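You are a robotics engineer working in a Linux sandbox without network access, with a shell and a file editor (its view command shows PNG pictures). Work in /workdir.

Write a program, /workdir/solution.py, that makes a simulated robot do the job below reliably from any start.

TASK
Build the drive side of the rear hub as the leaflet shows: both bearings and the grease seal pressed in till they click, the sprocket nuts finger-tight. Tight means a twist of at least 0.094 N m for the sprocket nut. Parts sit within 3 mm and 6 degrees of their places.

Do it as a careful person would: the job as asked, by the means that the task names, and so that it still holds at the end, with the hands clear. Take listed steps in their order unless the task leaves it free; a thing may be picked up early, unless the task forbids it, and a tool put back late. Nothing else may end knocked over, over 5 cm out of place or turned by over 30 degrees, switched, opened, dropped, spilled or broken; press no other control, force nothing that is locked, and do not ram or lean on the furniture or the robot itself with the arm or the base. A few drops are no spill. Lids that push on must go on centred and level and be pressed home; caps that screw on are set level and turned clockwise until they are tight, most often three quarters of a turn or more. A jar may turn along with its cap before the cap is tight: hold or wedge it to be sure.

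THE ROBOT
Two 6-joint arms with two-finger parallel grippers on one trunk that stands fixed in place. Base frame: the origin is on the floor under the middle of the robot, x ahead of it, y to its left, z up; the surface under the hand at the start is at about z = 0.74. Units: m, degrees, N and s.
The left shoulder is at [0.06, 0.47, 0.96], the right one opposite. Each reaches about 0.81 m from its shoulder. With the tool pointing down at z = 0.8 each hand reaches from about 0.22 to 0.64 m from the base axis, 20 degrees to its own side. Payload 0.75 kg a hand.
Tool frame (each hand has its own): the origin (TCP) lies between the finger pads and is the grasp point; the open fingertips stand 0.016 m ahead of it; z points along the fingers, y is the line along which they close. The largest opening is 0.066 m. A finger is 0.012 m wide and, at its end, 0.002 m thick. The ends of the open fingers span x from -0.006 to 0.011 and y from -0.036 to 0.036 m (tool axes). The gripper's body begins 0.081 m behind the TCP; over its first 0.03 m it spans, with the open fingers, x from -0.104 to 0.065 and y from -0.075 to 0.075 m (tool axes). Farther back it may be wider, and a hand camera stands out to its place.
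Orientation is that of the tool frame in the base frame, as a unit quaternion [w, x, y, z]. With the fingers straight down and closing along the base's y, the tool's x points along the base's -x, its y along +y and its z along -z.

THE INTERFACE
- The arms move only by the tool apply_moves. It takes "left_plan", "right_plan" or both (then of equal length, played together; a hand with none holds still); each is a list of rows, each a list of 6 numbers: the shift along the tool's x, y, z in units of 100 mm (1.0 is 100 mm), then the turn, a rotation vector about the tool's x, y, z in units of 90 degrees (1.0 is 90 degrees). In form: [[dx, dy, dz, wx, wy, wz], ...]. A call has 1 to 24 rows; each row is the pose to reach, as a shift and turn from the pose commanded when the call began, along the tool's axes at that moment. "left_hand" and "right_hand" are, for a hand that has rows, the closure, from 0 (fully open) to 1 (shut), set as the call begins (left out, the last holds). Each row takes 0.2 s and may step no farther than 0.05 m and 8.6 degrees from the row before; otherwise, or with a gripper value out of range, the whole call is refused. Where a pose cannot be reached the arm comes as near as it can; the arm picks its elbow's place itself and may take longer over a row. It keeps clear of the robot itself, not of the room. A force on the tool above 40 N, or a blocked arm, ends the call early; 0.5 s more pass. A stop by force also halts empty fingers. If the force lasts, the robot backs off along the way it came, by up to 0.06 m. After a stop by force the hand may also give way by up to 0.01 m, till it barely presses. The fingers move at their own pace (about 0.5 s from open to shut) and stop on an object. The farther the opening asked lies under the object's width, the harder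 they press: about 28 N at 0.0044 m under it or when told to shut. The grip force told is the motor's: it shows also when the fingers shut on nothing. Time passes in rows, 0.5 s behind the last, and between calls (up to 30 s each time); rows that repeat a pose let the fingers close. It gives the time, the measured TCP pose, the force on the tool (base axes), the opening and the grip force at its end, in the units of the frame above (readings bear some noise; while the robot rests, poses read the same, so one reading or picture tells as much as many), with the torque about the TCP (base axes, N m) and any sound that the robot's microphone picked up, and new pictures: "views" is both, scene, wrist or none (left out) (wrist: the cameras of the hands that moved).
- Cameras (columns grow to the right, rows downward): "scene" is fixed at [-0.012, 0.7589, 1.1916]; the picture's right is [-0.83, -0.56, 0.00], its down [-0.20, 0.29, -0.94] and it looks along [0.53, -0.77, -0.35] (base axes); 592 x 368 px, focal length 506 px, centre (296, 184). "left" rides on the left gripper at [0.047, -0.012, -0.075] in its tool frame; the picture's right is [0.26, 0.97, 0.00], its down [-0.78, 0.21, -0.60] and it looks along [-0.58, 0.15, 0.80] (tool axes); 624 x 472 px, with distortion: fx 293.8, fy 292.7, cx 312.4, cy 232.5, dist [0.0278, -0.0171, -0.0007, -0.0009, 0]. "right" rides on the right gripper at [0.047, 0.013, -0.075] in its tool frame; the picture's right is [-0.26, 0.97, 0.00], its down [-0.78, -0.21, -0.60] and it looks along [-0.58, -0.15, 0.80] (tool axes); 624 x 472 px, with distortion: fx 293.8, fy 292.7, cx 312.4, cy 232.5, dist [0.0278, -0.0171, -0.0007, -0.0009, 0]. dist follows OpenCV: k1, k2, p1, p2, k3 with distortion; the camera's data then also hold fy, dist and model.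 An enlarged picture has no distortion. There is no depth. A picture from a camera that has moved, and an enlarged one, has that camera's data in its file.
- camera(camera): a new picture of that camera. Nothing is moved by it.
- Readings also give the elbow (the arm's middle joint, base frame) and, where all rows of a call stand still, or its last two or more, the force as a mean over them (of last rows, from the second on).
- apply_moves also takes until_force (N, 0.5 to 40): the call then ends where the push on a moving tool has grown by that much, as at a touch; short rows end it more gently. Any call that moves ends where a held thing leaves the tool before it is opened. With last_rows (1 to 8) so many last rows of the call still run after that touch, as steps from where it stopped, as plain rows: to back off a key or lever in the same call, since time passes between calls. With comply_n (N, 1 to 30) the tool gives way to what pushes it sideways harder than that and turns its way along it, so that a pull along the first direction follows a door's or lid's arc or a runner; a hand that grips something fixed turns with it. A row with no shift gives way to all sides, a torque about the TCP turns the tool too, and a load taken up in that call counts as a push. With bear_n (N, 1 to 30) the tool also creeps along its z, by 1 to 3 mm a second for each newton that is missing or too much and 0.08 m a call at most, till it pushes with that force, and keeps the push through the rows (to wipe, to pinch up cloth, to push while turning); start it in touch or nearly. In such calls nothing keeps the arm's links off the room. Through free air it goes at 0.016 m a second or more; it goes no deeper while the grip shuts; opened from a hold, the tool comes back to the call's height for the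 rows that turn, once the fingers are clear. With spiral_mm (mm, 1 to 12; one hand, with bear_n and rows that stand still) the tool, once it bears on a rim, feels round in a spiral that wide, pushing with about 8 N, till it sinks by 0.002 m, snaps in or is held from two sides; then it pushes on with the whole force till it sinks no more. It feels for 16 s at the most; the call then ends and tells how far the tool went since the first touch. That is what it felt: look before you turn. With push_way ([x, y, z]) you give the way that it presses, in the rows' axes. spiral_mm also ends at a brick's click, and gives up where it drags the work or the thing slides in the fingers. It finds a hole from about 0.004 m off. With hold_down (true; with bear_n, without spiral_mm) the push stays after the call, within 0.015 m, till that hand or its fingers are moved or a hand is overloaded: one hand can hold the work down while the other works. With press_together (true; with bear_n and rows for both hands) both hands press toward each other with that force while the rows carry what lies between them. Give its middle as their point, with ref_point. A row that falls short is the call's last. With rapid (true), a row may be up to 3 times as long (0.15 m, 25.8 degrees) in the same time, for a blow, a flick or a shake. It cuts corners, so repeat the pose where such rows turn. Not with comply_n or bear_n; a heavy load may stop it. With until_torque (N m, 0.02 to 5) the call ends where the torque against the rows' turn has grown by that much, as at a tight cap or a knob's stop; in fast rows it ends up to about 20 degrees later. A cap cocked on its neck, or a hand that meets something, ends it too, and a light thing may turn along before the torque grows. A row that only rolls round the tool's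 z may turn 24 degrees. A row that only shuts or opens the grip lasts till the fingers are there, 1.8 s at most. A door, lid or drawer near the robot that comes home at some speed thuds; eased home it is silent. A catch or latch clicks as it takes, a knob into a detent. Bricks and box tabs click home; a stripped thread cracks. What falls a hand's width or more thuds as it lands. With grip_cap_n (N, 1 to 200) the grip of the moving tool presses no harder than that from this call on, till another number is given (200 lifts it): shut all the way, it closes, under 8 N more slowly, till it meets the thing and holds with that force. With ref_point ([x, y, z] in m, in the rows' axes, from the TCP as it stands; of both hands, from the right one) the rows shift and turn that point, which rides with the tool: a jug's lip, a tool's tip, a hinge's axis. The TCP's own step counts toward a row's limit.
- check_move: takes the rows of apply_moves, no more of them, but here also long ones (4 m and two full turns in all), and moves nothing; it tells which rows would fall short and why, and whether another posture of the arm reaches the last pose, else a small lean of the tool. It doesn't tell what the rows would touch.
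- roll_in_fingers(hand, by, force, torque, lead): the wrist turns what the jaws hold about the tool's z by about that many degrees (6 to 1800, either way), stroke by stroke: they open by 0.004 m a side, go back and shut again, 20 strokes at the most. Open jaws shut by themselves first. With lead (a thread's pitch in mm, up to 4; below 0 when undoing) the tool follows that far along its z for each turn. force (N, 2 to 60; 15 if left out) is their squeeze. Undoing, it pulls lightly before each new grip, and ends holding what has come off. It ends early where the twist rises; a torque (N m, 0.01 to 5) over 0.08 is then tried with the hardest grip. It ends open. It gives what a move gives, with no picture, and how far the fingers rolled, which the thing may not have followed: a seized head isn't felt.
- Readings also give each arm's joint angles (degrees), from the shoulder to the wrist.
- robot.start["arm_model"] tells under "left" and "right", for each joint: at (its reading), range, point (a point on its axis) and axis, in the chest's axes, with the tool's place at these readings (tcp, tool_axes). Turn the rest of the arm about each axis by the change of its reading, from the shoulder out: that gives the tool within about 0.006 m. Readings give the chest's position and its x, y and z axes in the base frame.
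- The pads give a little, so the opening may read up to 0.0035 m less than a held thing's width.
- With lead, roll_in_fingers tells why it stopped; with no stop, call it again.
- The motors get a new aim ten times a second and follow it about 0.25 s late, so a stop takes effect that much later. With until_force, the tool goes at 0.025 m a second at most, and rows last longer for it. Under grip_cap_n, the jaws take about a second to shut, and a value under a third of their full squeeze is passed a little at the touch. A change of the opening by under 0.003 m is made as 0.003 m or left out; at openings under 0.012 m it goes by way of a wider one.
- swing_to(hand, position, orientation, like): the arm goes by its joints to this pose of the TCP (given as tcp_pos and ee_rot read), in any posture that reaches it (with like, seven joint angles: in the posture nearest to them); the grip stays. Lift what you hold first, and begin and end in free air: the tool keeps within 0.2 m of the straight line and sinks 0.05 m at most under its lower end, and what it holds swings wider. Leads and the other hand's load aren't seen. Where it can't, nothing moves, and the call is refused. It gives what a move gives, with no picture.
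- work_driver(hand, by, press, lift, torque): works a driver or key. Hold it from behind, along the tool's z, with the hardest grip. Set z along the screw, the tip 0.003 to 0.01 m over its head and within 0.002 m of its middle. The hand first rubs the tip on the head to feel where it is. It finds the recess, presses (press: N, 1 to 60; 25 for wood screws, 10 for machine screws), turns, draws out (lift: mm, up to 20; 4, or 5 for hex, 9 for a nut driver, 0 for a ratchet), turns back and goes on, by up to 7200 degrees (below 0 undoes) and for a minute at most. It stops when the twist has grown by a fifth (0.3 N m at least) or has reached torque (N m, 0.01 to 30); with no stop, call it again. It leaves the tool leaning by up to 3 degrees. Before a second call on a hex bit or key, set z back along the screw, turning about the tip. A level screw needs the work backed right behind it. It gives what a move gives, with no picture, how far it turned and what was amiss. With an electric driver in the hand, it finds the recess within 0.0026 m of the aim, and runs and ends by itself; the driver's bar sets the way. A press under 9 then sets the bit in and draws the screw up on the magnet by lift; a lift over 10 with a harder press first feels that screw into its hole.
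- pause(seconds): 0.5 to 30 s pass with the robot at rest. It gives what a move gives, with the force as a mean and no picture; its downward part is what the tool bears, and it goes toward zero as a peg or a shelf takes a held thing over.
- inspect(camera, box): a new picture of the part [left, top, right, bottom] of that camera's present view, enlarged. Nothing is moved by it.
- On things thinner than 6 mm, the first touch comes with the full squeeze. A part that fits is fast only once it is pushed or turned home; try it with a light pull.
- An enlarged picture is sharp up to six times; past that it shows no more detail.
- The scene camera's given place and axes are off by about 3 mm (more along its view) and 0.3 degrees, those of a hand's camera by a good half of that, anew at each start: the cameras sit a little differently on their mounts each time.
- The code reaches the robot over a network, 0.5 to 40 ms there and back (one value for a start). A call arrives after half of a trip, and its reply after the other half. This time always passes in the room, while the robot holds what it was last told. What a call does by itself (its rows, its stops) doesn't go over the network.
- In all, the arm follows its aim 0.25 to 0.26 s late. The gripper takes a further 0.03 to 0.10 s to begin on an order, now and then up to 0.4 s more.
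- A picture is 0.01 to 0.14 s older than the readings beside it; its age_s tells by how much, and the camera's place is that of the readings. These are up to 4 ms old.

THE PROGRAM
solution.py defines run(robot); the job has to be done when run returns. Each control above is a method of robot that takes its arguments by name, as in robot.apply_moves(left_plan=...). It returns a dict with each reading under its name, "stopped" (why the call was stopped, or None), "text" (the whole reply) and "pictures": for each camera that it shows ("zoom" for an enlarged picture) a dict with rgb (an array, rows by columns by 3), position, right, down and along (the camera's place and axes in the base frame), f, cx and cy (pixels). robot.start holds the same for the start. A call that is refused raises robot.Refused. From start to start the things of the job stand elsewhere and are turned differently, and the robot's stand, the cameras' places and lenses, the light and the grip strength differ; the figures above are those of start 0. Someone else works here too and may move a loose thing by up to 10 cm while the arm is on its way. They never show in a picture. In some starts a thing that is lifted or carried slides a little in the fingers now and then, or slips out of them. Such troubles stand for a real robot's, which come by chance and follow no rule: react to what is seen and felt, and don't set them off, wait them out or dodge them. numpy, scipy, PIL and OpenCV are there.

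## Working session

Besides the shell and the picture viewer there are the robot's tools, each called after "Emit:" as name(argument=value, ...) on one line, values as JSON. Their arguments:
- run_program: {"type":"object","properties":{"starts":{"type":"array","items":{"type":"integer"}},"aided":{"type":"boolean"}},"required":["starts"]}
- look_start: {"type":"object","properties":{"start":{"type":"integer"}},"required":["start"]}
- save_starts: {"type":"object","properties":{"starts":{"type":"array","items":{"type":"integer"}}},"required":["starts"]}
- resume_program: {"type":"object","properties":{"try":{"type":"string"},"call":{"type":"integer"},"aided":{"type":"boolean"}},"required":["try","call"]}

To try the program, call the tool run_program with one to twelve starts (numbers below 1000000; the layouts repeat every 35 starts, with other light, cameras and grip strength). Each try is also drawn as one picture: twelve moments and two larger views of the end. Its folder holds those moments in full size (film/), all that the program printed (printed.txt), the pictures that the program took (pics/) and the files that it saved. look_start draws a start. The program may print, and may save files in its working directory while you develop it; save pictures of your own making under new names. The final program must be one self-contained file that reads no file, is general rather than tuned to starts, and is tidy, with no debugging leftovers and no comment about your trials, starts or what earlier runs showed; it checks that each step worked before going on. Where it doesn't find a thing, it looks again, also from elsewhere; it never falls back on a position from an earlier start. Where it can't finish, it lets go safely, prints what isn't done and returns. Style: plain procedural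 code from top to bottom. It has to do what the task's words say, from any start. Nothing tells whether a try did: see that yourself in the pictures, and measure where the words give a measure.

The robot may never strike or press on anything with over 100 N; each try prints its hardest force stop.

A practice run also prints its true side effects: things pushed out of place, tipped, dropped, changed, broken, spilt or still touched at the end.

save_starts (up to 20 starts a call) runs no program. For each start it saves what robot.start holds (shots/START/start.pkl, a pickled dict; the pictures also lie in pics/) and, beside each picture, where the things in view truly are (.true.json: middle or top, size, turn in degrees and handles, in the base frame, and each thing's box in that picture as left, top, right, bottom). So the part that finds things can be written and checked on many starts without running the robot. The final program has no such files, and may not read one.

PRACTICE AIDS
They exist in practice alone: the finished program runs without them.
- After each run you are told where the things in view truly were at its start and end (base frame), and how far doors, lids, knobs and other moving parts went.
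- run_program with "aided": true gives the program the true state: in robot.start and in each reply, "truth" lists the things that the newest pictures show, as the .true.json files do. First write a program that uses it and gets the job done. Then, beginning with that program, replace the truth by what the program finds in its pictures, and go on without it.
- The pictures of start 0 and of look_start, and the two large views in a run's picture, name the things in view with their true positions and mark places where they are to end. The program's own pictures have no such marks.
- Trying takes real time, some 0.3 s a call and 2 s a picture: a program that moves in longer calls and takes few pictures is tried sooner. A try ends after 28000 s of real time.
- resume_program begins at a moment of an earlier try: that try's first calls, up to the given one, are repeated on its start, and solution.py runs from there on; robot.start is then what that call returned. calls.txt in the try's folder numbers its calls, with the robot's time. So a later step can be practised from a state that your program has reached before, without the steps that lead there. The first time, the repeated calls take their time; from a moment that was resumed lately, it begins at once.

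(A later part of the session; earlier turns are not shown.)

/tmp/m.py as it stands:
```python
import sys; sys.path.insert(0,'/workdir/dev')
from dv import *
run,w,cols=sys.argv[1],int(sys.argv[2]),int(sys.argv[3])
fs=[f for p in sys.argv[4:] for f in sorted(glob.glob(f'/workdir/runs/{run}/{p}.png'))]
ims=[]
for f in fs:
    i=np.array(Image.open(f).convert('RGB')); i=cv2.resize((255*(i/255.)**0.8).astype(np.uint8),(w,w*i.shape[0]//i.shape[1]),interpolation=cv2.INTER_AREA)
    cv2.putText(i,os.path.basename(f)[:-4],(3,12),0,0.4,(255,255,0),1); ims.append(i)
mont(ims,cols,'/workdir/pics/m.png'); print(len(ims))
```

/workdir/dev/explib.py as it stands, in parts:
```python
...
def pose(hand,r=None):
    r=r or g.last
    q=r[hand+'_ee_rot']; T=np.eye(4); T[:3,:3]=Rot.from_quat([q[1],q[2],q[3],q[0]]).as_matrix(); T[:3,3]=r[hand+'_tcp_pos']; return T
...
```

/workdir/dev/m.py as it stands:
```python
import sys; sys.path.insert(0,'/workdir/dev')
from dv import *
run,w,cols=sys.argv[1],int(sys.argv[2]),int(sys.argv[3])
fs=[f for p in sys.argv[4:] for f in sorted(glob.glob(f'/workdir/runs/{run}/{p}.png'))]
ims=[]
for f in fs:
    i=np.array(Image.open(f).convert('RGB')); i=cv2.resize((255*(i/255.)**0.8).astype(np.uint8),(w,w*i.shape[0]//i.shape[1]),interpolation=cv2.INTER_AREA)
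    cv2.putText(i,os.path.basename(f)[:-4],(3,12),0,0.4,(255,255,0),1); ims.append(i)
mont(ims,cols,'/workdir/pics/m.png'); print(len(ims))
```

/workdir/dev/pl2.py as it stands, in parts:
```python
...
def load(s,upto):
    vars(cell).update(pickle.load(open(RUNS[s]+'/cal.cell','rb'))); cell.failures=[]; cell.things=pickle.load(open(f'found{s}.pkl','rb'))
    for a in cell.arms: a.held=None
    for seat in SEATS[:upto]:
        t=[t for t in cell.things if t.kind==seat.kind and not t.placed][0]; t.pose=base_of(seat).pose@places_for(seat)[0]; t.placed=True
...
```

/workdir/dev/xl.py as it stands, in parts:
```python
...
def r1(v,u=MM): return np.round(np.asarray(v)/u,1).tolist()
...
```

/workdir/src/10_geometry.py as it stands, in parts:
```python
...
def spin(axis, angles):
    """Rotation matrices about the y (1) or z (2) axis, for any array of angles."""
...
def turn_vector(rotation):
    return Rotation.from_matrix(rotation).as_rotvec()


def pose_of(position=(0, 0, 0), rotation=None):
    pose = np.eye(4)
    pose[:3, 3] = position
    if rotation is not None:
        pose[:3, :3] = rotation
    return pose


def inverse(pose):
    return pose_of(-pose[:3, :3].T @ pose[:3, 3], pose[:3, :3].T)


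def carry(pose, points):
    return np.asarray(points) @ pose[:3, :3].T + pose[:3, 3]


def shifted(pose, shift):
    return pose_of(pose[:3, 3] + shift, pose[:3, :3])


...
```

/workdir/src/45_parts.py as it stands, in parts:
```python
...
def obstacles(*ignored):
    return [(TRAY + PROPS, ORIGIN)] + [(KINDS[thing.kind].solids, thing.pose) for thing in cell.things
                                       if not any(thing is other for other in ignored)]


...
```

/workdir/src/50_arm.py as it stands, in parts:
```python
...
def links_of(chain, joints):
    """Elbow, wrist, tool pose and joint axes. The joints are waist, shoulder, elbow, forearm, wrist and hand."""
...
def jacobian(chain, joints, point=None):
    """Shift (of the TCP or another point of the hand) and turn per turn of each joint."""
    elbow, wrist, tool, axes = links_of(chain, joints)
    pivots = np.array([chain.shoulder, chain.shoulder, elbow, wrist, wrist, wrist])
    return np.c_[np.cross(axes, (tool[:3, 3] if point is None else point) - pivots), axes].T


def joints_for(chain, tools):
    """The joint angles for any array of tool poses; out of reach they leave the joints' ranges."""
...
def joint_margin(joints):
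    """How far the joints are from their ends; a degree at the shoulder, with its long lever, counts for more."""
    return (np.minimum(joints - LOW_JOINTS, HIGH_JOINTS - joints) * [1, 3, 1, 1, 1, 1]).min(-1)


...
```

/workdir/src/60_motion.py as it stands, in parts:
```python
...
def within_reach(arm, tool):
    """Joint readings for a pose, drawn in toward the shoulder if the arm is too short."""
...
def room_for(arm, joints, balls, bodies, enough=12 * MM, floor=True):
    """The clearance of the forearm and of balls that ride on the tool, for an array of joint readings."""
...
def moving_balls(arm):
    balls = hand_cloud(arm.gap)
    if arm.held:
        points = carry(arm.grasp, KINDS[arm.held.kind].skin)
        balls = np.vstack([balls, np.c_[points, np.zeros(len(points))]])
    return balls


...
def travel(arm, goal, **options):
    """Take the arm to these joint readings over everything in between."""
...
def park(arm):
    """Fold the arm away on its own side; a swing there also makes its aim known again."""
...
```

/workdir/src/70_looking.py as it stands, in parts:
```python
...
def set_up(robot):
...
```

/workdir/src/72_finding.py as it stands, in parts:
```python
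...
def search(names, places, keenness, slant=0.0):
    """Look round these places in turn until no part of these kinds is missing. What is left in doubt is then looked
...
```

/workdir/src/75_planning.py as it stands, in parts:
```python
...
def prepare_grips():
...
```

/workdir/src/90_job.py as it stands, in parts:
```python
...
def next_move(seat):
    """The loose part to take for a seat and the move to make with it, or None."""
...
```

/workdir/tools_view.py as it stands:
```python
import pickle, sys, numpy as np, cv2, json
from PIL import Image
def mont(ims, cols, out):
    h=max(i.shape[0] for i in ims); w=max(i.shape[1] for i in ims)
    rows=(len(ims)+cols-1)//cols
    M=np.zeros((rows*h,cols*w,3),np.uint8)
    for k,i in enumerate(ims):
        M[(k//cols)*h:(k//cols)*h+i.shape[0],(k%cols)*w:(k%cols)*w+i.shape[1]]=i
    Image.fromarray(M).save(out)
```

```bash
cd /workdir; cut -c1-260 runs/058_start3/printed.txt | sed -n '3,200p' | grep -v "^   doubt" | head -30; head -3 runs/058_start3/calls.txt | cut -c1-300; sed -n 122,140p runs/058_start3/calls.txt | cut -c1-200
```

```text
STOCK True missing [] sim 240 real 450 call 121
carrier [48, -165, 20] t0 0.95 | sprocket [-107, -270, 13] t0 0.90 | carrier bearing [133, -310, 2] t17 0.96 | seal [-58, -184, 4] t1 0.99 | nut [-105, -107, 5] t0 0.90 | nut [-130, 84, 5] t0 0.88 | hub bearing [109, 181, 6] t0 0.92 | rubber [-35, 275, 10] t0 
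== tube left [-251.  254.    1.] t 90 -> [-157. -117.    0.] t 0 cost 0.9 2.7 tilt 27 63 w 19.5 rise 0
  !! 122 apply_moves left hand out of reach, approached as far as the arm can: row 11 (row 11: the arm would meet the robot's body; short by 0.005 m and 0.0 degrees)
  !! 125 apply_moves left hand out of reach, approached as far as the arm can: row 1 (row 1: the arm would meet the robot's body; short by 0.011 m and 1.0 degrees)
  !! 126 apply_moves left hand out of reach, approached as far as the arm can: row 1 (row 1: the arm would meet the robot's body; short by 0.02 m and 5.0 degrees)
  !! 127 apply_moves left hand out of reach, approached as far as the arm can: row 1 (row 1: the arm would meet the robot's body; short by 0.02 m and 3.0 degrees)
  !! 128 apply_moves left hand out of reach, approached as far as the arm can: row 1 (row 1: the arm would meet the robot's body; short by 0.019 m and 3.0 degrees)
  !! 129 apply_moves left hand out of reach, approached as far as the arm can: row 1 (row 1: the arm would meet the robot's body; short by 0.021 m and 3.0 degrees)
  !! 130 apply_moves left hand out of reach, approached as far as the arm can: row 1 (row 1: the arm would meet the robot's body; short by 0.02 m and 4.0 degrees)
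  !! 131 apply_moves left hand out of reach, approached as far as the arm can: row 1 (row 1: the arm would meet the robot's body; short by 0.021 m and 4.0 degrees)
  !! 132 apply_moves left hand out of reach, approached as far as the arm can: row 1 (row 1: the arm would meet the robot's body; short by 0.021 m and 4.0 degrees)
  !! 133 apply_moves left hand out of reach, approached as far as the arm can: row 1 (row 1: the arm would meet the robot's body; short by 0.02 m and 4.0 degrees)
  !! 134 apply_moves left hand out of reach, approached as far as the arm can: row 4 (row 4: the arm would meet the robot's body; short by 0.008 m and 1.0 degrees)
  !! 135 apply_moves left hand out of reach, approached as far as the arm can: row 1 (row 1: the arm would meet the robot's body; short by 0.018 m and 5.0 degrees)
  !! 136 apply_moves left hand out of reach, approached as far as the arm can: row 1 (row 1: the arm would meet the robot's body; short by 0.028 m and 5.0 degrees)
  !! 137 apply_moves left hand out of reach, approached as far as the arm can: row 1 (row 1: the arm would meet the robot's body; short by 0.027 m and 5.0 degrees)
  !! 138 apply_moves left hand out of reach, approached as far as the arm can: row 1 (row 1: the arm would meet the robot's body; short by 0.027 m and 6.0 degrees)
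  !! 139 apply_moves left hand out of reach, approached as far as the arm can: row 1 (row 1: the arm would meet the robot's body; short by 0.025 m and 5.0 degrees)
  !! 140 apply_moves left hand out of reach, approached as far as the arm can: row 1 (row 1: the arm would meet the robot's body; short by 0.026 m and 6.0 degrees)
  !! 141 apply_moves left hand out of reach, approached as far as the arm can: row 1 (row 1: the arm would meet the robot's body; short by 0.019 m and 4.0 degrees)
  !! 142 apply_moves left hand out of reach, approached as far as the arm can: row 17 (row 17: joint 6 at its end (1 is at the shoulder); short by 0.002 m and 8.0 degrees)
  !! 143 apply_moves left hand out of reach, approached as far as the arm can: row 14 (row 14: the arm would meet the robot's body; short by 0.0 m and 10.0 degrees)
  !! 144 apply_moves left hand out of reach, approached as far as the arm can: row 14 (row 14: joint 6 at its end (1 is at the shoulder); short by 0.002 m and 8.0 degrees)
  !! 145 apply_moves left hand out of reach, approached as far as the arm can: row 1 (row 1: joint 6 at its end (1 is at the shoulder); short by 0.002 m and 4.0 degrees)
  !! 146 apply_moves left hand out of reach, approached as far as the arm can: row 1 (row 1: joint 6 at its end (1 is at the shoulder); short by 0.002 m and 4.0 degrees)
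  !! 147 apply_moves left hand out of reach, approached as far as the arm can: row 13 (row 13: the arm would meet the robot's body; short by 0.0 m and 4.0 degrees)
  !! 148 apply_moves left hand out of reach, approached as far as the arm can: row 14 (row 14: joint 6 at its end (1 is at the shoulder); short by 0.002 m and 8.0 degrees)
  !! 149 apply_moves left hand out of reach, approached as far as the arm can: row 1 (row 1: joint 6 at its end (1 is at the shoulder); short by 0.002 m and 4.0 degrees)
  !! 150 apply_moves left hand out of reach, approached as far as the arm can: row 14 (row 14: the arm would meet the robot's body; short by 0.0 m and 10.0 degrees)
1 2.1 s apply_moves
2 2.9 s swing_to
3 6.4 s apply_moves
122 251.1 s apply_moves
123 251.1 s inspect
124 252.5 s apply_moves
125 253.2 s apply_moves
126 254.0 s apply_moves
127 254.7 s apply_moves
128 255.5 s apply_moves
129 256.2 s apply_moves
130 256.9 s apply_moves
131 257.7 s apply_moves
132 258.4 s apply_moves
133 259.2 s apply_moves
134 260.5 s apply_moves
135 261.2 s apply_moves
136 262.0 s apply_moves
137 262.7 s apply_moves
138 263.4 s apply_moves
139 264.2 s apply_moves
140 264.9 s apply_moves
```

```bash
cd /workdir; grep -n "carrier\|seal" runs/058_start9/fits.txt | cut -c1-140 | head -70; sed -n 545,556p runs/058_start9/calls.txt; ls runs/058_start9/film; ls runs/058_start9/ | grep -v "^[fv][0-9]"
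```

```text
97:  f097 see_resting carrier share 0.89 n821 d [0.2, -0.2, 1.3] [0.1, -0.0, 0.0]
98:  f098 see_held carrier share 0.83 n784 d [-0.3, 0.1, 0.1] [-0.0, -0.0, -0.3]
100:  f100 see_held carrier share 0.78 n776 d [-3.4, 1.0, -1.4] [-3.5, 1.6, -2.0]
101:  f101 see_held carrier share 0.78 n784 d [-0.1, 0.0, 0.0] [0.1, 0.1, -0.0]
102:  f102 see_resting carrier share 0.72 n651 d [0.2, 0.7, -0.1] [0.1, -0.1, 0.0]
103:  f103 see_held carrier share 0.67 n433 d [0.1, 0.4, 0.0] [-0.0, 0.1, 0.0]
104:  f104 see_held carrier share 0.28 n281 d [1.0, 1.6, 0.1] [0.7, -0.7, 0.8]
105:  f105 see_held carrier share 0.41 n439 d [-1.7, -2.8, 2.5] [-3.9, 2.5, -0.7]
106:  f106 see_held carrier share 0.32 n319 d [-1.6, -0.9, -4.4] [-1.0, 1.8, -0.7]
107:  f107 see_held carrier share 0.15 n603 d [2.3, 1.5, 6.3] [3.6, -4.0, -0.4]
108:  f108 see_held carrier share 0.16 n283 d [-1.1, -1.1, -3.1] [-3.5, 2.9, -0.4]
109:  f109 see_held carrier share 0.15 n731 d [1.3, 2.0, 1.4] [2.5, -1.6, 0.3]
111:  f111 see_held carrier share 0.64 n435 d [-0.0, 0.1, -0.0] [0.0, 0.0, 0.0]
112:  f112 see_held carrier share 0.34 n292 d [0.5, 2.0, -3.3] [0.8, -0.2, 1.3]
113:  f113 see_held carrier share 0.65 n434 d [-1.8, -4.9, -0.3] [-9.4, 3.3, 0.1]
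114:  f114 see_held carrier share 0.33 n324 d [-0.5, -0.0, -5.2] [-2.6, 1.5, -0.0]
115:  f115 see_held carrier share 0.15 n581 d [0.6, 1.1, 5.4] [3.0, -1.0, -0.3]
116:  f116 see_held carrier share 0.18 n272 d [-0.8, -2.9, -3.2] [-2.1, 1.2, 0.9]
117:  f117 see_held carrier share 0.12 n726 d [-0.1, 1.2, 1.2] [2.3, 0.6, 0.0]
119:  f119 see_held carrier share 0.63 n433 d [0.0, 0.0, 0.0] [0.1, -0.1, 0.2]
120:  f120 see_held carrier share 0.32 n302 d [1.0, 2.2, -2.8] [1.2, -1.1, 1.7]
121:  f121 see_held carrier share 0.34 n450 d [-1.4, -3.6, 0.1] [-4.7, 2.4, -0.9]
122:  f122 see_held carrier share 0.29 n319 d [-1.7, -1.8, -4.3] [-1.9, 1.7, -1.1]
123:  f123 see_held carrier share 0.15 n595 d [1.1, 2.3, 5.8] [4.7, -1.5, -0.1]
124:  f124 see_held carrier share 0.21 n278 d [0.1, -1.8, -3.3] [-3.6, 0.2, 0.3]
125:  f125 see_held carrier share 0.14 n731 d [0.5, 2.0, 1.1] [3.2, -0.5, -0.5]
127:  f127 see_placed carrier share 0.74 n427 d [-0.4, 0.6, 0.2] [0.0, 0.0, -0.2]
128:  f128 see_resting carrier bearing share 0.95 n509 d [1.5, 0.5, 0.2] [-0.1, -0.0, 0.0]
129:  f129 see_held carrier bearing share 0.93 n472 d [0.0, 0.1, -0.6] [0.1, -0.2, -0.0]
130:  f130 register carrier share 0.88 n139 d [-0.1, 0.3, -0.3] [-0.0, 0.0, 0.2]
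131:  f131 see_held carrier bearing share 0.12 n140 d [-0.3, -0.2, 0.7] [-3.3, 4.9, -0.0]
132:  f132 see_held carrier bearing share 0.11 n125 d [-1.7, -0.8, -0.3] [-1.8, 3.2, -0.1]
133:  f133 see_held carrier bearing share 0.16 n154 d [1.6, 0.7, 0.9] [-1.1, 0.1, 0.2]
134:  f134 see_held carrier bearing share 0.13 n127 d [-2.3, -0.7, 1.3] [-0.6, 2.2, 0.0]
135:  f135 see_held carrier bearing share 0.11 n159 d [0.9, 1.3, 5.3] [-0.9, 2.7, -0.5]
136:  f136 see_held carrier bearing share 0.10 n172 d [-1.7, -0.6, -0.2] [-0.7, 0.5, -0.5]
137:  f137 see_held carrier bearing share 0.08 n106 d [1.9, 0.8, 1.2] [-0.6, 0.7, 0.2]
138:  f138 see_resting carrier bearing share 0.93 n507 d [0.7, 0.2, 0.2] [0.1, -0.4, -0.0]
139:  f139 see_held carrier bearing share 0.95 n457 d [0.0, -0.1, -0.0] [0.1, -0.0, 0.0]
140:  f140 register carrier share 0.83 n552 d [0.8, -0.4, 0.2] [0.0, -0.0, -0.0]
141:  f141 see_held carrier bearing share 0.94 n454 d [0.0, -0.0, -0.1] [-0.1, 0.0, -0.0]
142:  f142 register carrier share 0.81 n462 d [-0.2, 0.7, -1.4] [0.2, 0.0, -0.1]
143:  f143 see_held carrier bearing share 0.37 n454 d [-0.7, -0.9, -0.2] [0.0, 0.6, -0.0]
144:  f144 see_held carrier bearing share 0.37 n445 d [0.5, 1.3, -0.4] [-1.5, 1.3, 0.0]
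145:  f145 see_held carrier bearing share 0.88 n446 d [0.2, 0.5, -0.0] [-1.4, 1.0, -0.1]
146:  f146 register carrier share 0.80 n489 d [0.9, 0.4, 0.7] [0.4, 0.1, -0.1]
147:  f147 see_held carrier bearing share 0.92 n449 d [0.0, -0.1, 0.0] [-0.6, 0.3, 0.0]
148:  f148 see_held carrier bearing share 0.81 n449 d [-0.2, -0.3, -0.1] [-0.7, 0.4, -0.0]
149:  f149 register carrier share 0.90 n746 d [-0.2, -0.4, 0.1] [0.0, -0.0, 0.2]
150:  f150 see_placed carrier bearing share 0.98 n330 d [-0.3, 0.1, 1.8] [-0.1, 0.1, 0.0]
151:  f151 register carrier share 0.90 n710 d [0.9, -0.3, 0.3] [-0.0, -0.1, -0.0]
152:  f152 register carrier share 0.91 n698 d [-0.2, -0.0, -0.1] [-0.0, -0.1, 0.0]
153:  f153 see_placed carrier bearing share 0.96 n388 d [-0.0, 0.1, 0.6] [0.3, -0.1, -0.0]
154:  f154 see_resting seal share 1.00 n356 d [-0.0, 1.5, 0.4] [-0.6, 0.5, -0.0]
155:  f155 see_held seal share 0.74 n317 d [0.1, 0.0, 1.1] [0.9, 2.2, 0.7]
545 833.2 s apply_moves
546 834.3 s apply_moves
547 835.0 s apply_moves
548 835.7 s apply_moves
549 837.1 s apply_moves
550 838.5 s apply_moves
551 838.5 s inspect
552 840.3 s apply_moves
553 842.7 s apply_moves
554 844.3 s apply_moves
555 845.3 s apply_moves
556 846.0 s apply_moves
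00_0s.png
01_42s.png
02_85s.png
03_119s.png
04_170s.png
05_255s.png
06_364s.png
07_503s.png
08_694s.png
09_810s.png
10_948s.png
11_1097s.png
calls.txt
film
film.png
fits.txt
pics
printed.txt
s0.cell
s1.cell
s2.cell
s3.cell
s4.cell
s5.cell
s6.cell
s7.cell
s8.cell
s9.cell
solution.py
stock.cell
```

```bash
cd /workdir; python3 dev/m.py 058_start9 480 3 f097 f098 f099 f100 f102 f103 film/09* film/10* film/11*
```

```text
9
```

View /workdir/pics/m.png

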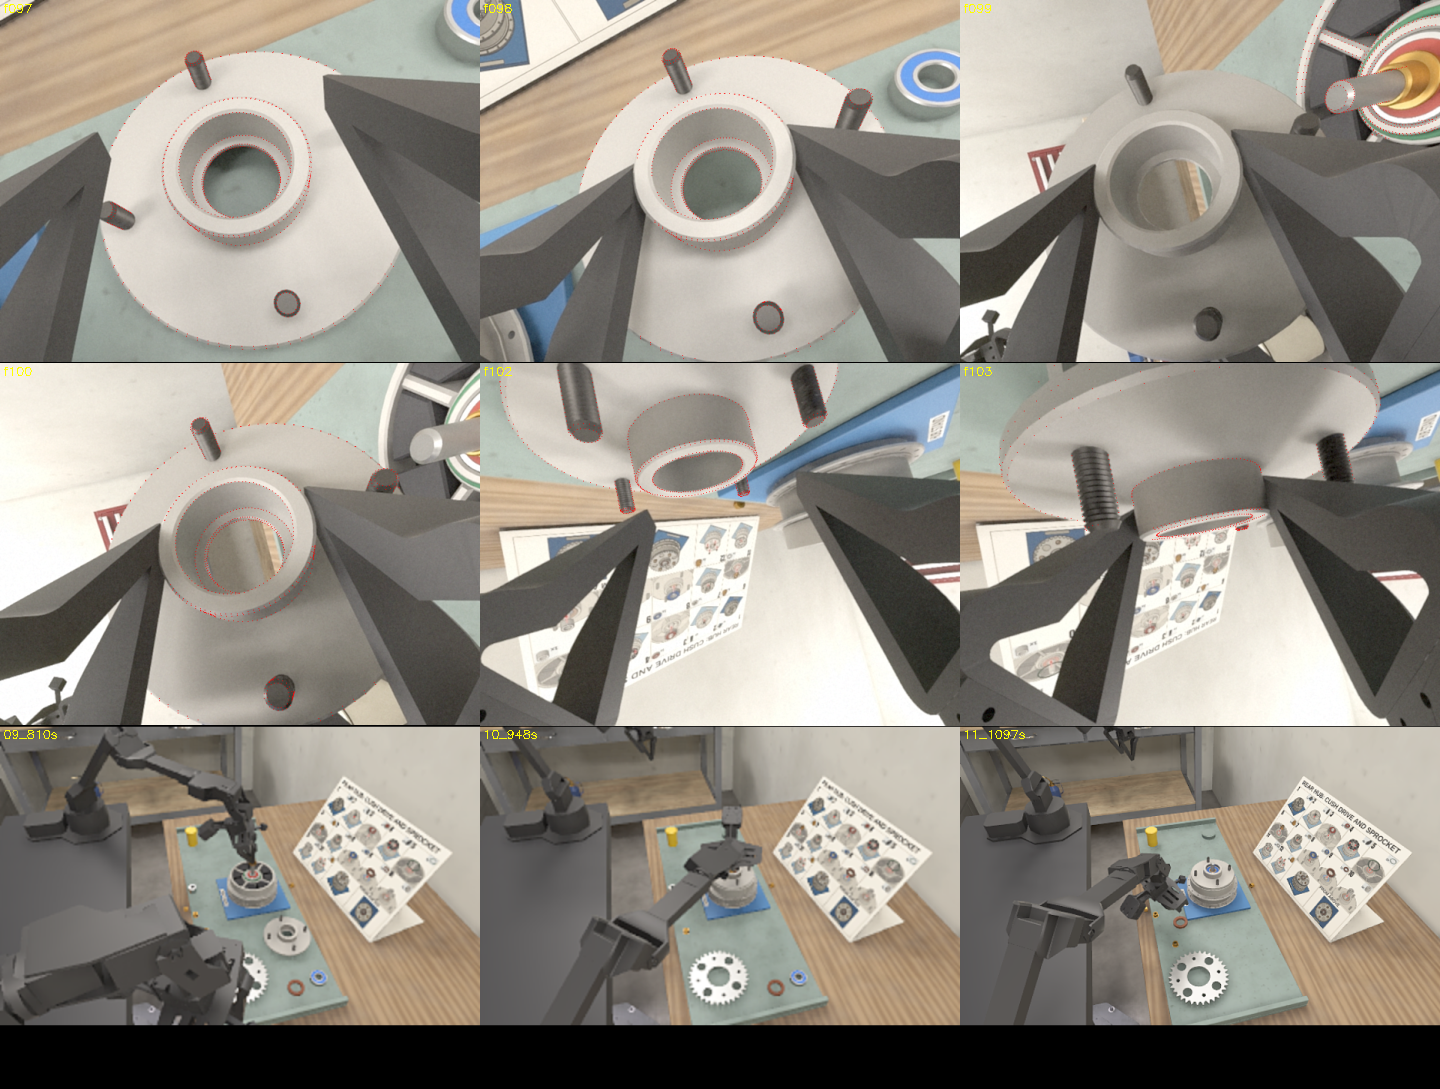

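```bash
cd /workdir/dev; export OMP_NUM_THREADS=1; cat > t1.py <<'E'
from seq import *
vars(cell).update(pickle.load(open('../runs/058_start9/s7.cell','rb')))
arm=cell.arms[1]
for n in (97,98,99,100,101,102,103):
    d=pickle.load(open(f'../runs/058_start9/v{n:03d}.pkl','rb'))
    e,w,t,_=links_of(arm.true,d['joints'])
    print(n,np.round(d['joints']/DEG),'tcp',r1(t[:3,3]),'wrist',r1(w),'elbow',r1(e),'z',np.round(t[:3,2],2),'x',np.round(t[:3,0],2))
print(arm.true.shoulder, arm.told.shoulder)
for t in cell.things: print(t.kind,r1(t.pose[:3,3]),t.placed)
E
python3 t1.py; grep -n "DONE\|STOCK" ../runs/058_start9/printed.txt
```

```text
97 [ 48.  66.  55. -65.  51. -74.] tcp [33.3, -180.2, 72.2] wrist [-132.1, -152.7, 180.7] elbow [-296.4, -349.8, 336.0] z [ 0.83 -0.14 -0.54] x [ 0.53 -0.09  0.84]
98 [ 48.  67.  54. -65.  52. -75.] tcp [37.9, -184.8, 68.1] wrist [-127.8, -154.5, 175.5] elbow [-293.4, -349.8, 331.6] z [ 0.83 -0.15 -0.54] x [ 0.53 -0.08  0.84]
99 [  47.   59.   48.   72.   12. -169.] tcp [-16.8, 8.1, 204.5] wrist [-111.2, -152.0, 277.6] elbow [-300.6, -366.8, 366.8] z [ 0.47  0.8  -0.37] x [ 0.88 -0.45  0.16]
100 [  47.   59.   48.   73.   12. -169.] tcp [-16.9, 8.3, 204.5] wrist [-111.2, -152.0, 277.3] elbow [-300.6, -366.7, 366.6] z [ 0.47  0.8  -0.36] x [ 0.88 -0.45  0.15]
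101 [  50.   59.   45.   31.   31. -130.] tcp [-79.6, 12.8, 162.2] wrist [-134.7, -127.6, 293.0] elbow [-313.3, -356.9, 367.4] z [ 0.28  0.7  -0.66] x [ 0.95 -0.28  0.1 ]
102 [  28.   51.   81.   92.   23. -103.] tcp [-0.9, -204.3, 67.9] wrist [-78.1, -334.4, 198.2] elbow [-268.2, -444.1, 402.7] z [ 0.39  0.65 -0.65] x [-0.37 -0.54 -0.76]
103 [  28.   52.   81.   99.   24. -110.] tcp [4.9, -205.4, 65.0] wrist [-74.9, -338.8, 190.4] elbow [-263.6, -444.8, 398.0] z [ 0.4   0.67 -0.63] x [-0.34 -0.53 -0.78]
[-0.4746 -0.5655  0.2124] [ 0.0601 -0.4701  0.9601]
hub [0.0, 0.0, 0.0] True
carrier [44.9, -184.7, 0.0] False
sprocket [-107.5, -270.4, 9.9] False
seal [18.4, -325.1, 0.2] False
carrier bearing [79.3, -314.9, 0.1] False
nut [-159.7, -107.9, 0.0] False
collar [-172.6, 57.3, 0.0] False
nut [-178.9, -43.4, 0.0] False
tube [0.0, 0.0, 26.5] True
rubber [-44.0, 0.0, 61.0] True
hub bearing [0.0, 0.0, 74.0] True
rubber [44.0, -0.0, 61.0] True
rubber [-0.0, 44.0, 61.0] True
driver [-140.0, 300.6, 0.0] False
sleeve [0.0, 0.0, 86.0] True
nut [-198.7, -9.2, -2.5] False
nut [131.1, 10.9, -2.5] False
rubber [0.1, -44.0, 61.0] True
O-ring [0.0, 0.0, 80.0] True
3:STOCK True missing [] sim 245 real 453 call 125
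9:DONE tube sim 302 real 520 call 155
20:DONE hub bearing sim 393 real 642 call 227
25:DONE rubber sim 433 real 694 call 255
30:DONE rubber sim 470 real 740 call 282
35:DONE rubber sim 506 real 782 call 308
42:DONE rubber sim 585 real 870 call 358
61:DONE O-ring sim 770 real 1113 call 497
67:DONE sleeve sim 822 real 1185 call 539
79:DONE carrier sim 949 real 1382 call 629
92:DONE carrier bearing sim 1066 real 1538 call 719
110:    ok=fp(s); print('DONE' if ok else 'FAILED',s.kind,clock(),flush=True); cell.k+=1; cell.calls=cell.robot.n; save_cell(f's{cell.k-1}'); return ok
```

```bash
cd /workdir; cat > solution.py <<'E'
import sys; sys.path.insert(0,'/workdir/dev')
from seq import *
import re
def run(robot):
    set_up(robot); rng=np.random.default_rng(0); out=[]
    for arm in cell.arms: park(arm)
    shown=0
    for n in range(420):
        arm=cell.arms[n%2]; sg=1-2*(n%2)
        for _ in range(100):
            tilt=rng.uniform(0,63)*DEG; az=rng.uniform(-100,100)*DEG
            R=spin(2,az)@spin(1,math.pi-tilt)@spin(2,rng.choice([0,180])*DEG+rng.normal()*35*DEG)
            p=np.array([0.45,sg*rng.uniform(-0.1,0.62),rng.choice([0.745,0.76,0.8,0.86,0.95])])
            T=np.array([pose_of(p-[0.012*k,0,0],R) for k in range(24)])
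            J=joints_for(arm.told,T); ok=joint_margin(J)>0
            if ok[0] and ok.sum()>10: break
        m=int(np.argmin(ok)) if not ok.all() else 24
        T=T[:m]
        rows=[(np.r_[s[:3,3]*10,turn_vector(s[:3,:3])/(90*DEG)]).round(4).tolist() for s in inverse(arm.aim)@T]
        r=robot.check_move(**{arm.hand+'_plan':rows})
        out.append((arm.hand,T,J[:m],r['text']))
        if 'body' in r['text'] and shown<2: print(r['text'][:600]); shown+=1
    pickle.dump((out,cell.arms[0].told,cell.arms[1].told),open('body.pkl','wb'))
E
```

```text
(no output)
```

Emit:
run_program(starts=[3])

```text
start 3: the program ran to its end; ended at 16 s after 424 calls; force stops 0; side effects: none; picture: runs/059_start3/film.png
truly, at the start (base frame, m): distance tube middle [0.302, 0.354, 0.75], turned 90.0 degrees; sealing ring middle [0.6, 0.4, 0.765], turned -90.0 degrees; cush rubber middle [0.523, 0.251, 0.759], turned 118.0 degrees; cush rubber middle [0.396, 0.462, 0.759], turned 77.0 degrees; cush rubber middle [0.495, 0.374, 0.759], turned -90.0 degrees; cush rubber middle [0.495, 0.436, 0.759], turned -90.0 degrees; flanged sleeve middle [0.332, 0.221, 0.752], turned -94.0 degrees; sprocket carrier middle [0.578, -0.065, 0.769], turned 91.0 degrees; axle collar middle [0.424, 0.267, 0.759], turned -155.0 degrees; rear sprocket middle [0.423, -0.17, 0.762], turned -90.0 degrees; hub bearing middle [0.639, 0.281, 0.755], turned 86.0 degrees; carrier bearing middle [0.664, -0.209, 0.751], turned 165.0 degrees; grease seal middle [0.472, -0.084, 0.753], turned 173.0 degrees; sprocket nut middle [0.343, 0.023, 0.754], turned -16.0 degrees; sprocket nut middle [0.425, -0.007, 0.754], turned 8.0 degrees; sprocket nut middle [0.4, 0.183, 0.754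], turned 146.0 degrees
truly, at the end (base frame, m): distance tube middle [0.302, 0.354, 0.75], turned 90.0 degrees; sealing ring middle [0.6, 0.4, 0.765], turned -90.0 degrees; cush rubber middle [0.523, 0.251, 0.759], turned 118.0 degrees; cush rubber middle [0.396, 0.462, 0.759], turned 77.0 degrees; cush rubber middle [0.495, 0.374, 0.759], turned -90.0 degrees; cush rubber middle [0.495, 0.436, 0.759], turned -90.0 degrees; flanged sleeve middle [0.332, 0.221, 0.752], turned -94.0 degrees; sprocket carrier middle [0.578, -0.065, 0.769], turned 91.0 degrees; axle collar middle [0.424, 0.267, 0.759], turned -155.0 degrees; rear sprocket middle [0.423, -0.17, 0.762], turned -90.0 degrees; hub bearing middle [0.639, 0.281, 0.755], turned 86.0 degrees; carrier bearing middle [0.664, -0.209, 0.751], turned 165.0 degrees; grease seal middle [0.472, -0.084, 0.753], turned 173.0 degrees; sprocket nut middle [0.343, 0.023, 0.754], turned -16.0 degrees; sprocket nut middle [0.425, -0.007, 0.754], turned 8.0 degrees; sprocket nut middle [0.4, 0.183, 0.754], turned 146.0 degrees
right hand would fall short: row 19, 20, 21, 22, 23, 24 (row 19: the arm would meet the robot's body; short by 0.005 m and 0.0 degrees; no clear posture reaches the last pose from here)
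right hand would fall short: row 15, 16, 17, 18, 19, 20, 21, 22, 23, 24 (row 15: the arm would meet the robot's body; short by 0.006 m and 0.0 degrees; no clear posture reaches the last pose from here)
```

```bash
cd /workdir/dev; export OMP_NUM_THREADS=1; cat > t2.py <<'E'
from seq import *
import re,collections
import matplotlib; matplotlib.use('Agg'); import matplotlib.pyplot as plt
out,L,R=pickle.load(open('../runs/059_start3/body.pkl','rb'))
c=collections.Counter(); hits=[]; free=[]
for hand,T,J,text in out:
    m=re.search(r'\(row (\d+): ([^;]*);',text); ch=L if hand=='left' else R
    c[m.group(2) if m else text[:40]]+=1
    k=int(m.group(1))-1 if m else len(T)
    free+=[(hand,T[i],J[i]) for i in range(k)]
    if m and 'body' in m.group(2): hits.append((hand,T[k],J[k],k))
print(c)
def feat(hand,T,J):
    ch=L if hand=='left' else R; e,w,t,_=links_of(ch,J); s=np.array([1,1 if hand=='left' else -1,1])
    return carry(T,BODY_BALLS[:,:3])*s,BODY_BALLS[:,3],w*s,e*s
for h in hits[:70]:
    P,r,w,e=feat(*h[:3]); i=(P[:,0]-r).argmin()
    print(h[0][0],h[3],'J',np.round(h[2]/DEG).astype(int).tolist(),'w',np.round(w*1000).astype(int).tolist(),'xmin',np.round((P[i]-[r[i],0,0])*1000).astype(int).tolist(),i)
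pickle.dump((hits,free),open('bodyhits.pkl','wb'))
E
python3 t2.py 2>&1 | tail -75
```

```text
Traceback (most recent call last):
  File "/workdir/dev/t2.py", line 3, in <module>
    import matplotlib; matplotlib.use('Agg'); import matplotlib.pyplot as plt
    ^^^^^^^^^^^^^^^^^
ModuleNotFoundError: No module named 'matplotlib'
```

```bash
cd /workdir/dev; export OMP_NUM_THREADS=1; sed -i '/matplotlib/d' t2.py; python3 t2.py 2>&1 | tail -50
```

```text
l 19 J [-43, -5, 145, 35, 55, -163] w [180, 357, 1034] xmin [121, 412, 939] 17
r 17 J [65, 48, 86, -2, 52, -53] w [249, 70, 959] xmin [168, 100, 849] 16
l 11 J [25, 32, 138, -83, 53, -62] w [252, 560, 922] xmin [171, 497, 831] 50
r 11 J [72, 52, 107, -119, 43, 146] w [170, 136, 872] xmin [121, 138, 875] 53
l 17 J [-74, 39, 97, 31, 52, -158] w [171, 84, 982] xmin [124, 83, 987] 53
l 19 J [-30, 10, 142, -19, 26, -100] w [226, 373, 997] xmin [143, 343, 888] 34
r 17 J [68, 33, 106, -22, 23, 163] w [195, 135, 987] xmin [141, 109, 878] 19
l 18 J [-69, 41, 89, 2, 40, -18] w [217, 69, 997] xmin [150, 26, 900] 19
l 10 J [-74, 48, 100, 92, 49, 0] w [166, 97, 910] xmin [116, 98, 913] 53
l 18 J [12, 7, 145, -16, 29, -55] w [232, 508, 998] xmin [151, 490, 901] 35
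r 21 J [67, 29, 111, -2, 41, 83] w [194, 154, 1000] xmin [121, 155, 884] 36
r 18 J [45, 18, 133, 46, 18, 90] w [229, 300, 987] xmin [151, 254, 898] 19
r 20 J [73, 36, 100, -13, 31, 92] w [174, 98, 993] xmin [120, 80, 871] 36
l 15 J [-30, 40, 139, -133, 47, -25] w [236, 368, 895] xmin [168, 356, 777] 50
r 16 J [51, 49, 125, 151, 49, 1] w [224, 268, 863] xmin [160, 188, 790] 1
l 17 J [-58, 44, 105, 14, 55, -4] w [252, 157, 926] xmin [168, 192, 819] 18
r 16 J [65, 43, 95, -12, 42, 152] w [233, 99, 958] xmin [164, 105, 852] 19
l 21 J [38, -9, 142, -10, 52, 138] w [194, 573, 1057] xmin [115, 546, 961] 1
l 18 J [-66, 35, 112, 27, 65, -111] w [196, 161, 958] xmin [146, 221, 849] 38
l 19 J [33, -12, 146, -22, 47, 101] w [186, 552, 1052] xmin [129, 502, 953] 19
r 17 J [6, 6, 147, 16, 22, 81] w [227, 451, 997] xmin [156, 425, 896] 19
r 17 J [-15, 27, 148, 86, 18, -137] w [217, 513, 935] xmin [164, 502, 812] 38
r 18 J [10, 23, 145, 61, 21, 71] w [240, 438, 949] xmin [158, 383, 850] 0
r 16 J [-33, 21, 147, 70, 66, -28] w [202, 564, 952] xmin [154, 476, 879] 19
l 16 J [-4, 40, 142, -101, 48, -18] w [245, 458, 894] xmin [171, 374, 835] 17
l 15 J [54, 40, 132, -60, 44, -11] w [200, 664, 897] xmin [153, 667, 901] 53
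r 16 J [66, 49, 88, -4, 32, -14] w [235, 70, 941] xmin [166, 62, 836] 35
r 15 J [26, 35, 142, 128, 54, 31] w [231, 386, 912] xmin [163, 354, 799] 48
r 17 J [44, 32, 130, 121, 37, 5] w [241, 292, 932] xmin [162, 218, 866] 19
l 17 J [-77, 48, 92, 36, 78, -135] w [156, 60, 933] xmin [109, 57, 937] 53
l 11 J [-43, 29, 135, 89, 22, 13] w [230, 310, 938] xmin [171, 271, 823] 48
r 18 J [39, 27, 138, -7, 15, 53] w [229, 334, 945] xmin [157, 342, 829] 36
l 18 J [15, 40, 140, -67, 41, -8] w [251, 521, 895] xmin [161, 460, 805] 16
l 17 J [-59, 38, 111, 8, 33, 28] w [236, 176, 944] xmin [160, 171, 842] 1
r 17 J [-61, 30, 139, 68, 34, 36] w [161, 652, 931] xmin [90, 641, 815] 48
l 17 J [-65, 26, 127, 41, 49, -129] w [174, 225, 968] xmin [127, 223, 972] 53
r 9 J [-25, 53, 147, 136, 73, -35] w [188, 530, 862] xmin [138, 532, 865] 53
l 16 J [-39, 25, 139, 46, 26, -14] w [225, 339, 950] xmin [161, 357, 843] 19
r 12 J [77, 64, 69, -79, 36, 86] w [171, -11, 887] xmin [122, -10, 891] 53
r 20 J [-44, 26, 140, 12, 17, -10] w [208, 615, 944] xmin [136, 641, 843] 19
l 22 J [-47, -9, 143, 39, 93, -166] w [174, 348, 1054] xmin [98, 433, 999] 17
r 17 J [52, 55, 112, -32, 71, 9] w [256, 221, 843] xmin [169, 314, 784] 34
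r 18 J [53, 43, 116, -22, 57, -37] w [248, 217, 902] xmin [159, 289, 821] 16
l 15 J [-73, 54, 90, 37, 66, -136] w [186, 66, 896] xmin [138, 64, 900] 53
r 19 J [57, 41, 123, -32, 72, 48] w [215, 235, 903] xmin [147, 345, 860] 38
r 18 J [67, 41, 100, -12, 42, 103] w [212, 110, 958] xmin [151, 107, 837] 36
r 19 J [-38, 21, 142, 5, 16, 109] w [215, 591, 960] xmin [107, 627, 878] 48
l 17 J [-62, 41, 101, -7, 29, 37] w [241, 130, 956] xmin [163, 100, 861] 1
r 13 J [53, 38, 143, -136, 40, 128] w [169, 323, 900] xmin [121, 324, 904] 53
l 20 J [-53, 15, 133, 5, 31, -80] w [201, 280, 999] xmin [132, 272, 882] 38
```

```bash
cd /workdir/dev; export OMP_NUM_THREADS=1; cat > t3.py <<'E'
from seq import *
hits,free=pickle.load(open('bodyhits.pkl','rb'))
H=np.array([h[1] for h in hits if h[3]>0]); F=np.array([f[1] for f in free]); print(len(H),len(F))
for s in (0,.1,.15,.2,.25,.3,.4):
    n=np.array([1,0,s])
    f=lambda T:((n@T[:,:3,:3])@BODY_BALLS[:,:3].T+(T[:,:3,3]@n)[:,None]-BODY_BALLS[:,3]).min(1)-s*.8
    h=np.sort(f(H))[::-1]; low=F[:,2,3]<.81
    print(s,np.round(h[:6],3),np.round(np.median(h),3),(f(F)<h[0]).mean(),(f(F[low])<h[0]).mean())
E
python3 t3.py; cd ..; sed -n 1,200p src/20_shapes.py | grep -n -A32 "^def clearance"
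```

```text
184 6298
0 [0.173 0.171 0.171 0.171 0.171 0.17 ] 0.147 0.23245474753890125 0.09936350777934937
0.1 [0.175 0.174 0.174 0.174 0.174 0.173] 0.156 0.18958399491902192 0.08168316831683169
0.15 [0.176 0.176 0.175 0.175 0.175 0.175] 0.159 0.16941886313115276 0.0739038189533239
0.2 [0.178 0.178 0.177 0.177 0.176 0.176] 0.16 0.15004763416957764 0.06930693069306931
0.25 [0.18  0.179 0.179 0.179 0.178 0.178] 0.163 0.13734518894887265 0.06930693069306931
0.3 [0.183 0.183 0.182 0.181 0.181 0.181] 0.165 0.12400762146713243 0.0685997171145686
0.4 [0.193 0.191 0.19  0.189 0.189 0.189] 0.169 0.12321371864083835 0.09688826025459689
164:def clearance(clouds, radii, bodies, enough):
165-    """For each cloud of balls its least distance to the bodies (solids and a pose each), up to `enough`."""
166-    count, size = clouds.shape[:2]
167-    least = np.full(count, enough)
168-    points, radii = clouds.reshape(-1, 3), np.tile(radii, count)
169-    order = np.argsort(points[:, 2] - radii)
170-    points, radii, owners = points[order], radii[order], order // size
171-    feet, reach = points[:, 2] - radii, radii + enough
172-    for solids, pose in bodies:
173-        for solid in solids:
174-            hull = carry(pose, solid.points)
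175-            low, high = hull.min(0), hull.max(0)
176-            near = np.arange(np.searchsorted(feet, high[2] + enough))
177-            for axis in (1, 0):
178-                near = near[np.abs(points[near, axis] - (low + high)[axis] / 2) < (high - low)[axis] / 2 + reach[near]]
179-            if len(near):
180-                np.minimum.at(least, owners[near], distance_to(solid, carry(inverse(pose), points[near])) - radii[near])
181-    return least
182-
183-
184-def hidden_by(solids, points, eye):
185-    """Which points an eye cannot see for these solids (all in the solids' frame)."""
186-    hidden, sights = np.zeros(len(points), bool), unit(points - eye)
187-    for solid in solids:
188-        away = solid.middle - eye
189-        rest = np.flatnonzero(~hidden & (away @ away - (sights @ away) ** 2 < solid.reach ** 2))
190-        if len(rest):
191-            hidden[rest] = first_hit(solid, points[rest], eye - points[rest]) < 1
192-    return hidden
```

```bash
cd /workdir/dev; export OMP_NUM_THREADS=1; cat > t1.py <<'E'
from seq import *
import dv
vars(cell).update(pickle.load(open('../runs/058_start9/s7.cell','rb'))); prepare_grips()
arm=cell.arms[1]; seat=SEATS[8]
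th,(side,g,a,b)=next_move(seat); K=KINDS[th.kind]; tb=b.cost[side,:,g].argmin()
goal=b.pose@K.turns[tb]@K.grips[g]
for r in (0,20,40,55,76): print(r,np.round(joints_for(arm.true,shifted(goal,UP*r*MM))/DEG))
d=pickle.load(open(f'../runs/058_start9/v098.pkl','rb')); arm.joints=d['joints']; arm.held=th; arm.grasp=inverse(K.grips[g]); arm.gap=.053
def follow(arm,path,**k):
    P=np.array(path); R=room_for(arm,P,moving_balls(arm),obstacles(arm.held),.05)
    for j,r in zip(P,R):
        e,w,t,_=links_of(arm.true,j); print(np.round(j/DEG).tolist(),r1(t[:3,3]),r1(r),np.round(np.linalg.svd(jacobian(arm.told,j))[1][-1],3))
dv.follow=follow
dv.travel(arm,within_reach(arm,shifted(goal,UP*76*MM)))
E
python3 t1.py
```

```text
0 [ 40.  78.  25.  59.  42. 112.]
20 [ 40.  76.  24.  58.  43. 114.]
40 [ 40.  74.  23.  56.  45. 117.]
55 [ 40.  73.  22.  54.  46. 119.]
76 [ 40.  73.  20.  52.  49. 123.]
[48.0, 64.0, 53.0, -63.0, 53.0, -79.0] [40.5, -183.1, 103.7] 50.0 0.1
[48.0, 60.0, 53.0, -60.0, 55.0, -84.0] [41.4, -182.6, 138.8] 50.0 0.1
[48.0, 57.0, 52.0, -57.0, 57.0, -89.0] [40.5, -183.2, 173.5] 50.0 0.099
[48.0, 54.0, 51.0, -54.0, 58.0, -94.0] [37.9, -184.8, 207.6] 50.0 0.099
[48.0, 54.0, 49.0, -51.0, 60.0, -89.0] [37.2, -184.9, 211.9] 50.0 0.096
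[48.0, 54.0, 47.0, -48.0, 61.0, -85.0] [36.3, -184.5, 217.8] 50.0 0.093
[47.0, 54.0, 45.0, -45.0, 63.0, -81.0] [35.3, -183.7, 222.9] 50.0 0.089
[47.0, 54.0, 42.0, -42.0, 64.0, -76.0] [34.1, -182.6, 227.4] 50.0 0.085
[47.0, 54.0, 40.0, -39.0, 66.0, -71.0] [32.9, -181.1, 231.0] 50.0 0.081
[47.0, 55.0, 38.0, -36.0, 67.0, -66.0] [31.6, -179.2, 233.8] 50.0 0.077
[46.0, 55.0, 35.0, -34.0, 69.0, -61.0] [30.1, -176.9, 235.8] 50.0 0.073
[46.0, 56.0, 33.0, -31.0, 70.0, -56.0] [28.7, -174.3, 236.8] 50.0 0.069
[46.0, 57.0, 31.0, -29.0, 72.0, -50.0] [27.1, -171.3, 237.0] 50.0 0.064
[46.0, 58.0, 29.0, -27.0, 73.0, -45.0] [25.5, -167.9, 238.2] 50.0 0.06
[46.0, 58.0, 26.0, -24.0, 75.0, -39.0] [23.9, -164.3, 240.2] 50.0 0.054
[45.0, 60.0, 23.0, -22.0, 76.0, -33.0] [22.3, -160.3, 241.6] 50.0 0.048
[45.0, 61.0, 20.0, -19.0, 78.0, -28.0] [20.6, -156.0, 242.7] 50.0 0.042
[45.0, 62.0, 17.0, -17.0, 79.0, -22.0] [19.0, -151.5, 243.4] 50.0 0.035
[45.0, 64.0, 13.0, -15.0, 81.0, -16.0] [17.4, -146.7, 243.8] 50.0 0.027
[45.0, 64.0, 12.0, -13.0, 82.0, -9.0] [14.5, -142.9, 243.9] 50.0 0.025
[44.0, 64.0, 12.0, -10.0, 82.0, -3.0] [11.4, -139.2, 244.0] 50.0 0.025
[44.0, 64.0, 12.0, -8.0, 81.0, 4.0] [8.5, -135.2, 244.0] 50.0 0.025
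[44.0, 63.0, 12.0, -6.0, 81.0, 10.0] [5.7, -130.9, 244.0] 50.0 0.025
[44.0, 63.0, 12.0, -4.0, 81.0, 17.0] [3.1, -126.2, 244.0] 50.0 0.025
[43.0, 63.0, 12.0, -2.0, 80.0, 24.0] [0.7, -121.3, 244.0] 50.0 0.025
[43.0, 63.0, 12.0, 1.0, 80.0, 30.0] [-1.5, -116.1, 244.1] 50.0 0.025
[43.0, 63.0, 12.0, 3.0, 79.0, 37.0] [-3.6, -110.7, 244.1] 50.0 0.025
[43.0, 64.0, 12.0, 5.0, 78.0, 43.0] [-5.4, -105.1, 244.2] 50.0 0.025
[43.0, 64.0, 12.0, 7.0, 77.0, 49.0] [-6.9, -99.3, 244.1] 50.0 0.025
[42.0, 64.0, 12.0, 10.0, 76.0, 56.0] [-8.2, -93.3, 243.8] 50.0 0.025
[42.0, 64.0, 12.0, 12.0, 75.0, 62.0] [-9.2, -87.1, 243.2] 50.0 0.025
[42.0, 64.0, 12.0, 14.0, 74.0, 68.0] [-9.9, -80.8, 242.3] 50.0 0.025
[42.0, 65.0, 12.0, 17.0, 72.0, 74.0] [-10.3, -74.3, 241.0] 50.0 0.025
[42.0, 65.0, 12.0, 19.0, 71.0, 80.0] [-10.3, -67.7, 239.1] 50.0 0.025
[41.0, 66.0, 12.0, 21.0, 69.0, 85.0] [-10.0, -61.0, 236.8] 47.5 0.025
[41.0, 67.0, 12.0, 24.0, 67.0, 91.0] [-9.5, -54.2, 233.8] 43.8 0.025
[41.0, 68.0, 12.0, 27.0, 65.0, 96.0] [-8.7, -47.6, 230.5] 42.0 0.025
[41.0, 68.0, 12.0, 29.0, 64.0, 101.0] [-7.8, -41.2, 227.7] 42.3 0.025
[41.0, 69.0, 12.0, 32.0, 62.0, 107.0] [-7.1, -35.1, 225.9] 44.9 0.025
[40.0, 70.0, 12.0, 35.0, 60.0, 111.0] [-6.2, -29.3, 223.8] 48.3 0.025
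[40.0, 71.0, 12.0, 38.0, 59.0, 116.0] [-5.0, -23.6, 220.8] 49.7 0.025
[40.0, 72.0, 12.0, 41.0, 57.0, 120.0] [-3.6, -18.0, 216.9] 49.8 0.025
[40.0, 73.0, 12.0, 44.0, 55.0, 124.0] [-2.0, -12.7, 212.2] 50.0 0.024
[40.0, 73.0, 15.0, 49.0, 52.0, 127.0] [-1.6, -8.8, 206.6] 50.0 0.029
[40.0, 73.0, 20.0, 52.0, 49.0, 123.0] [-1.6, -8.8, 180.4] 31.3 0.038
[40.0, 73.0, 20.0, 52.0, 49.0, 123.0] [-1.6, -8.8, 180.4] 31.3 0.038
```

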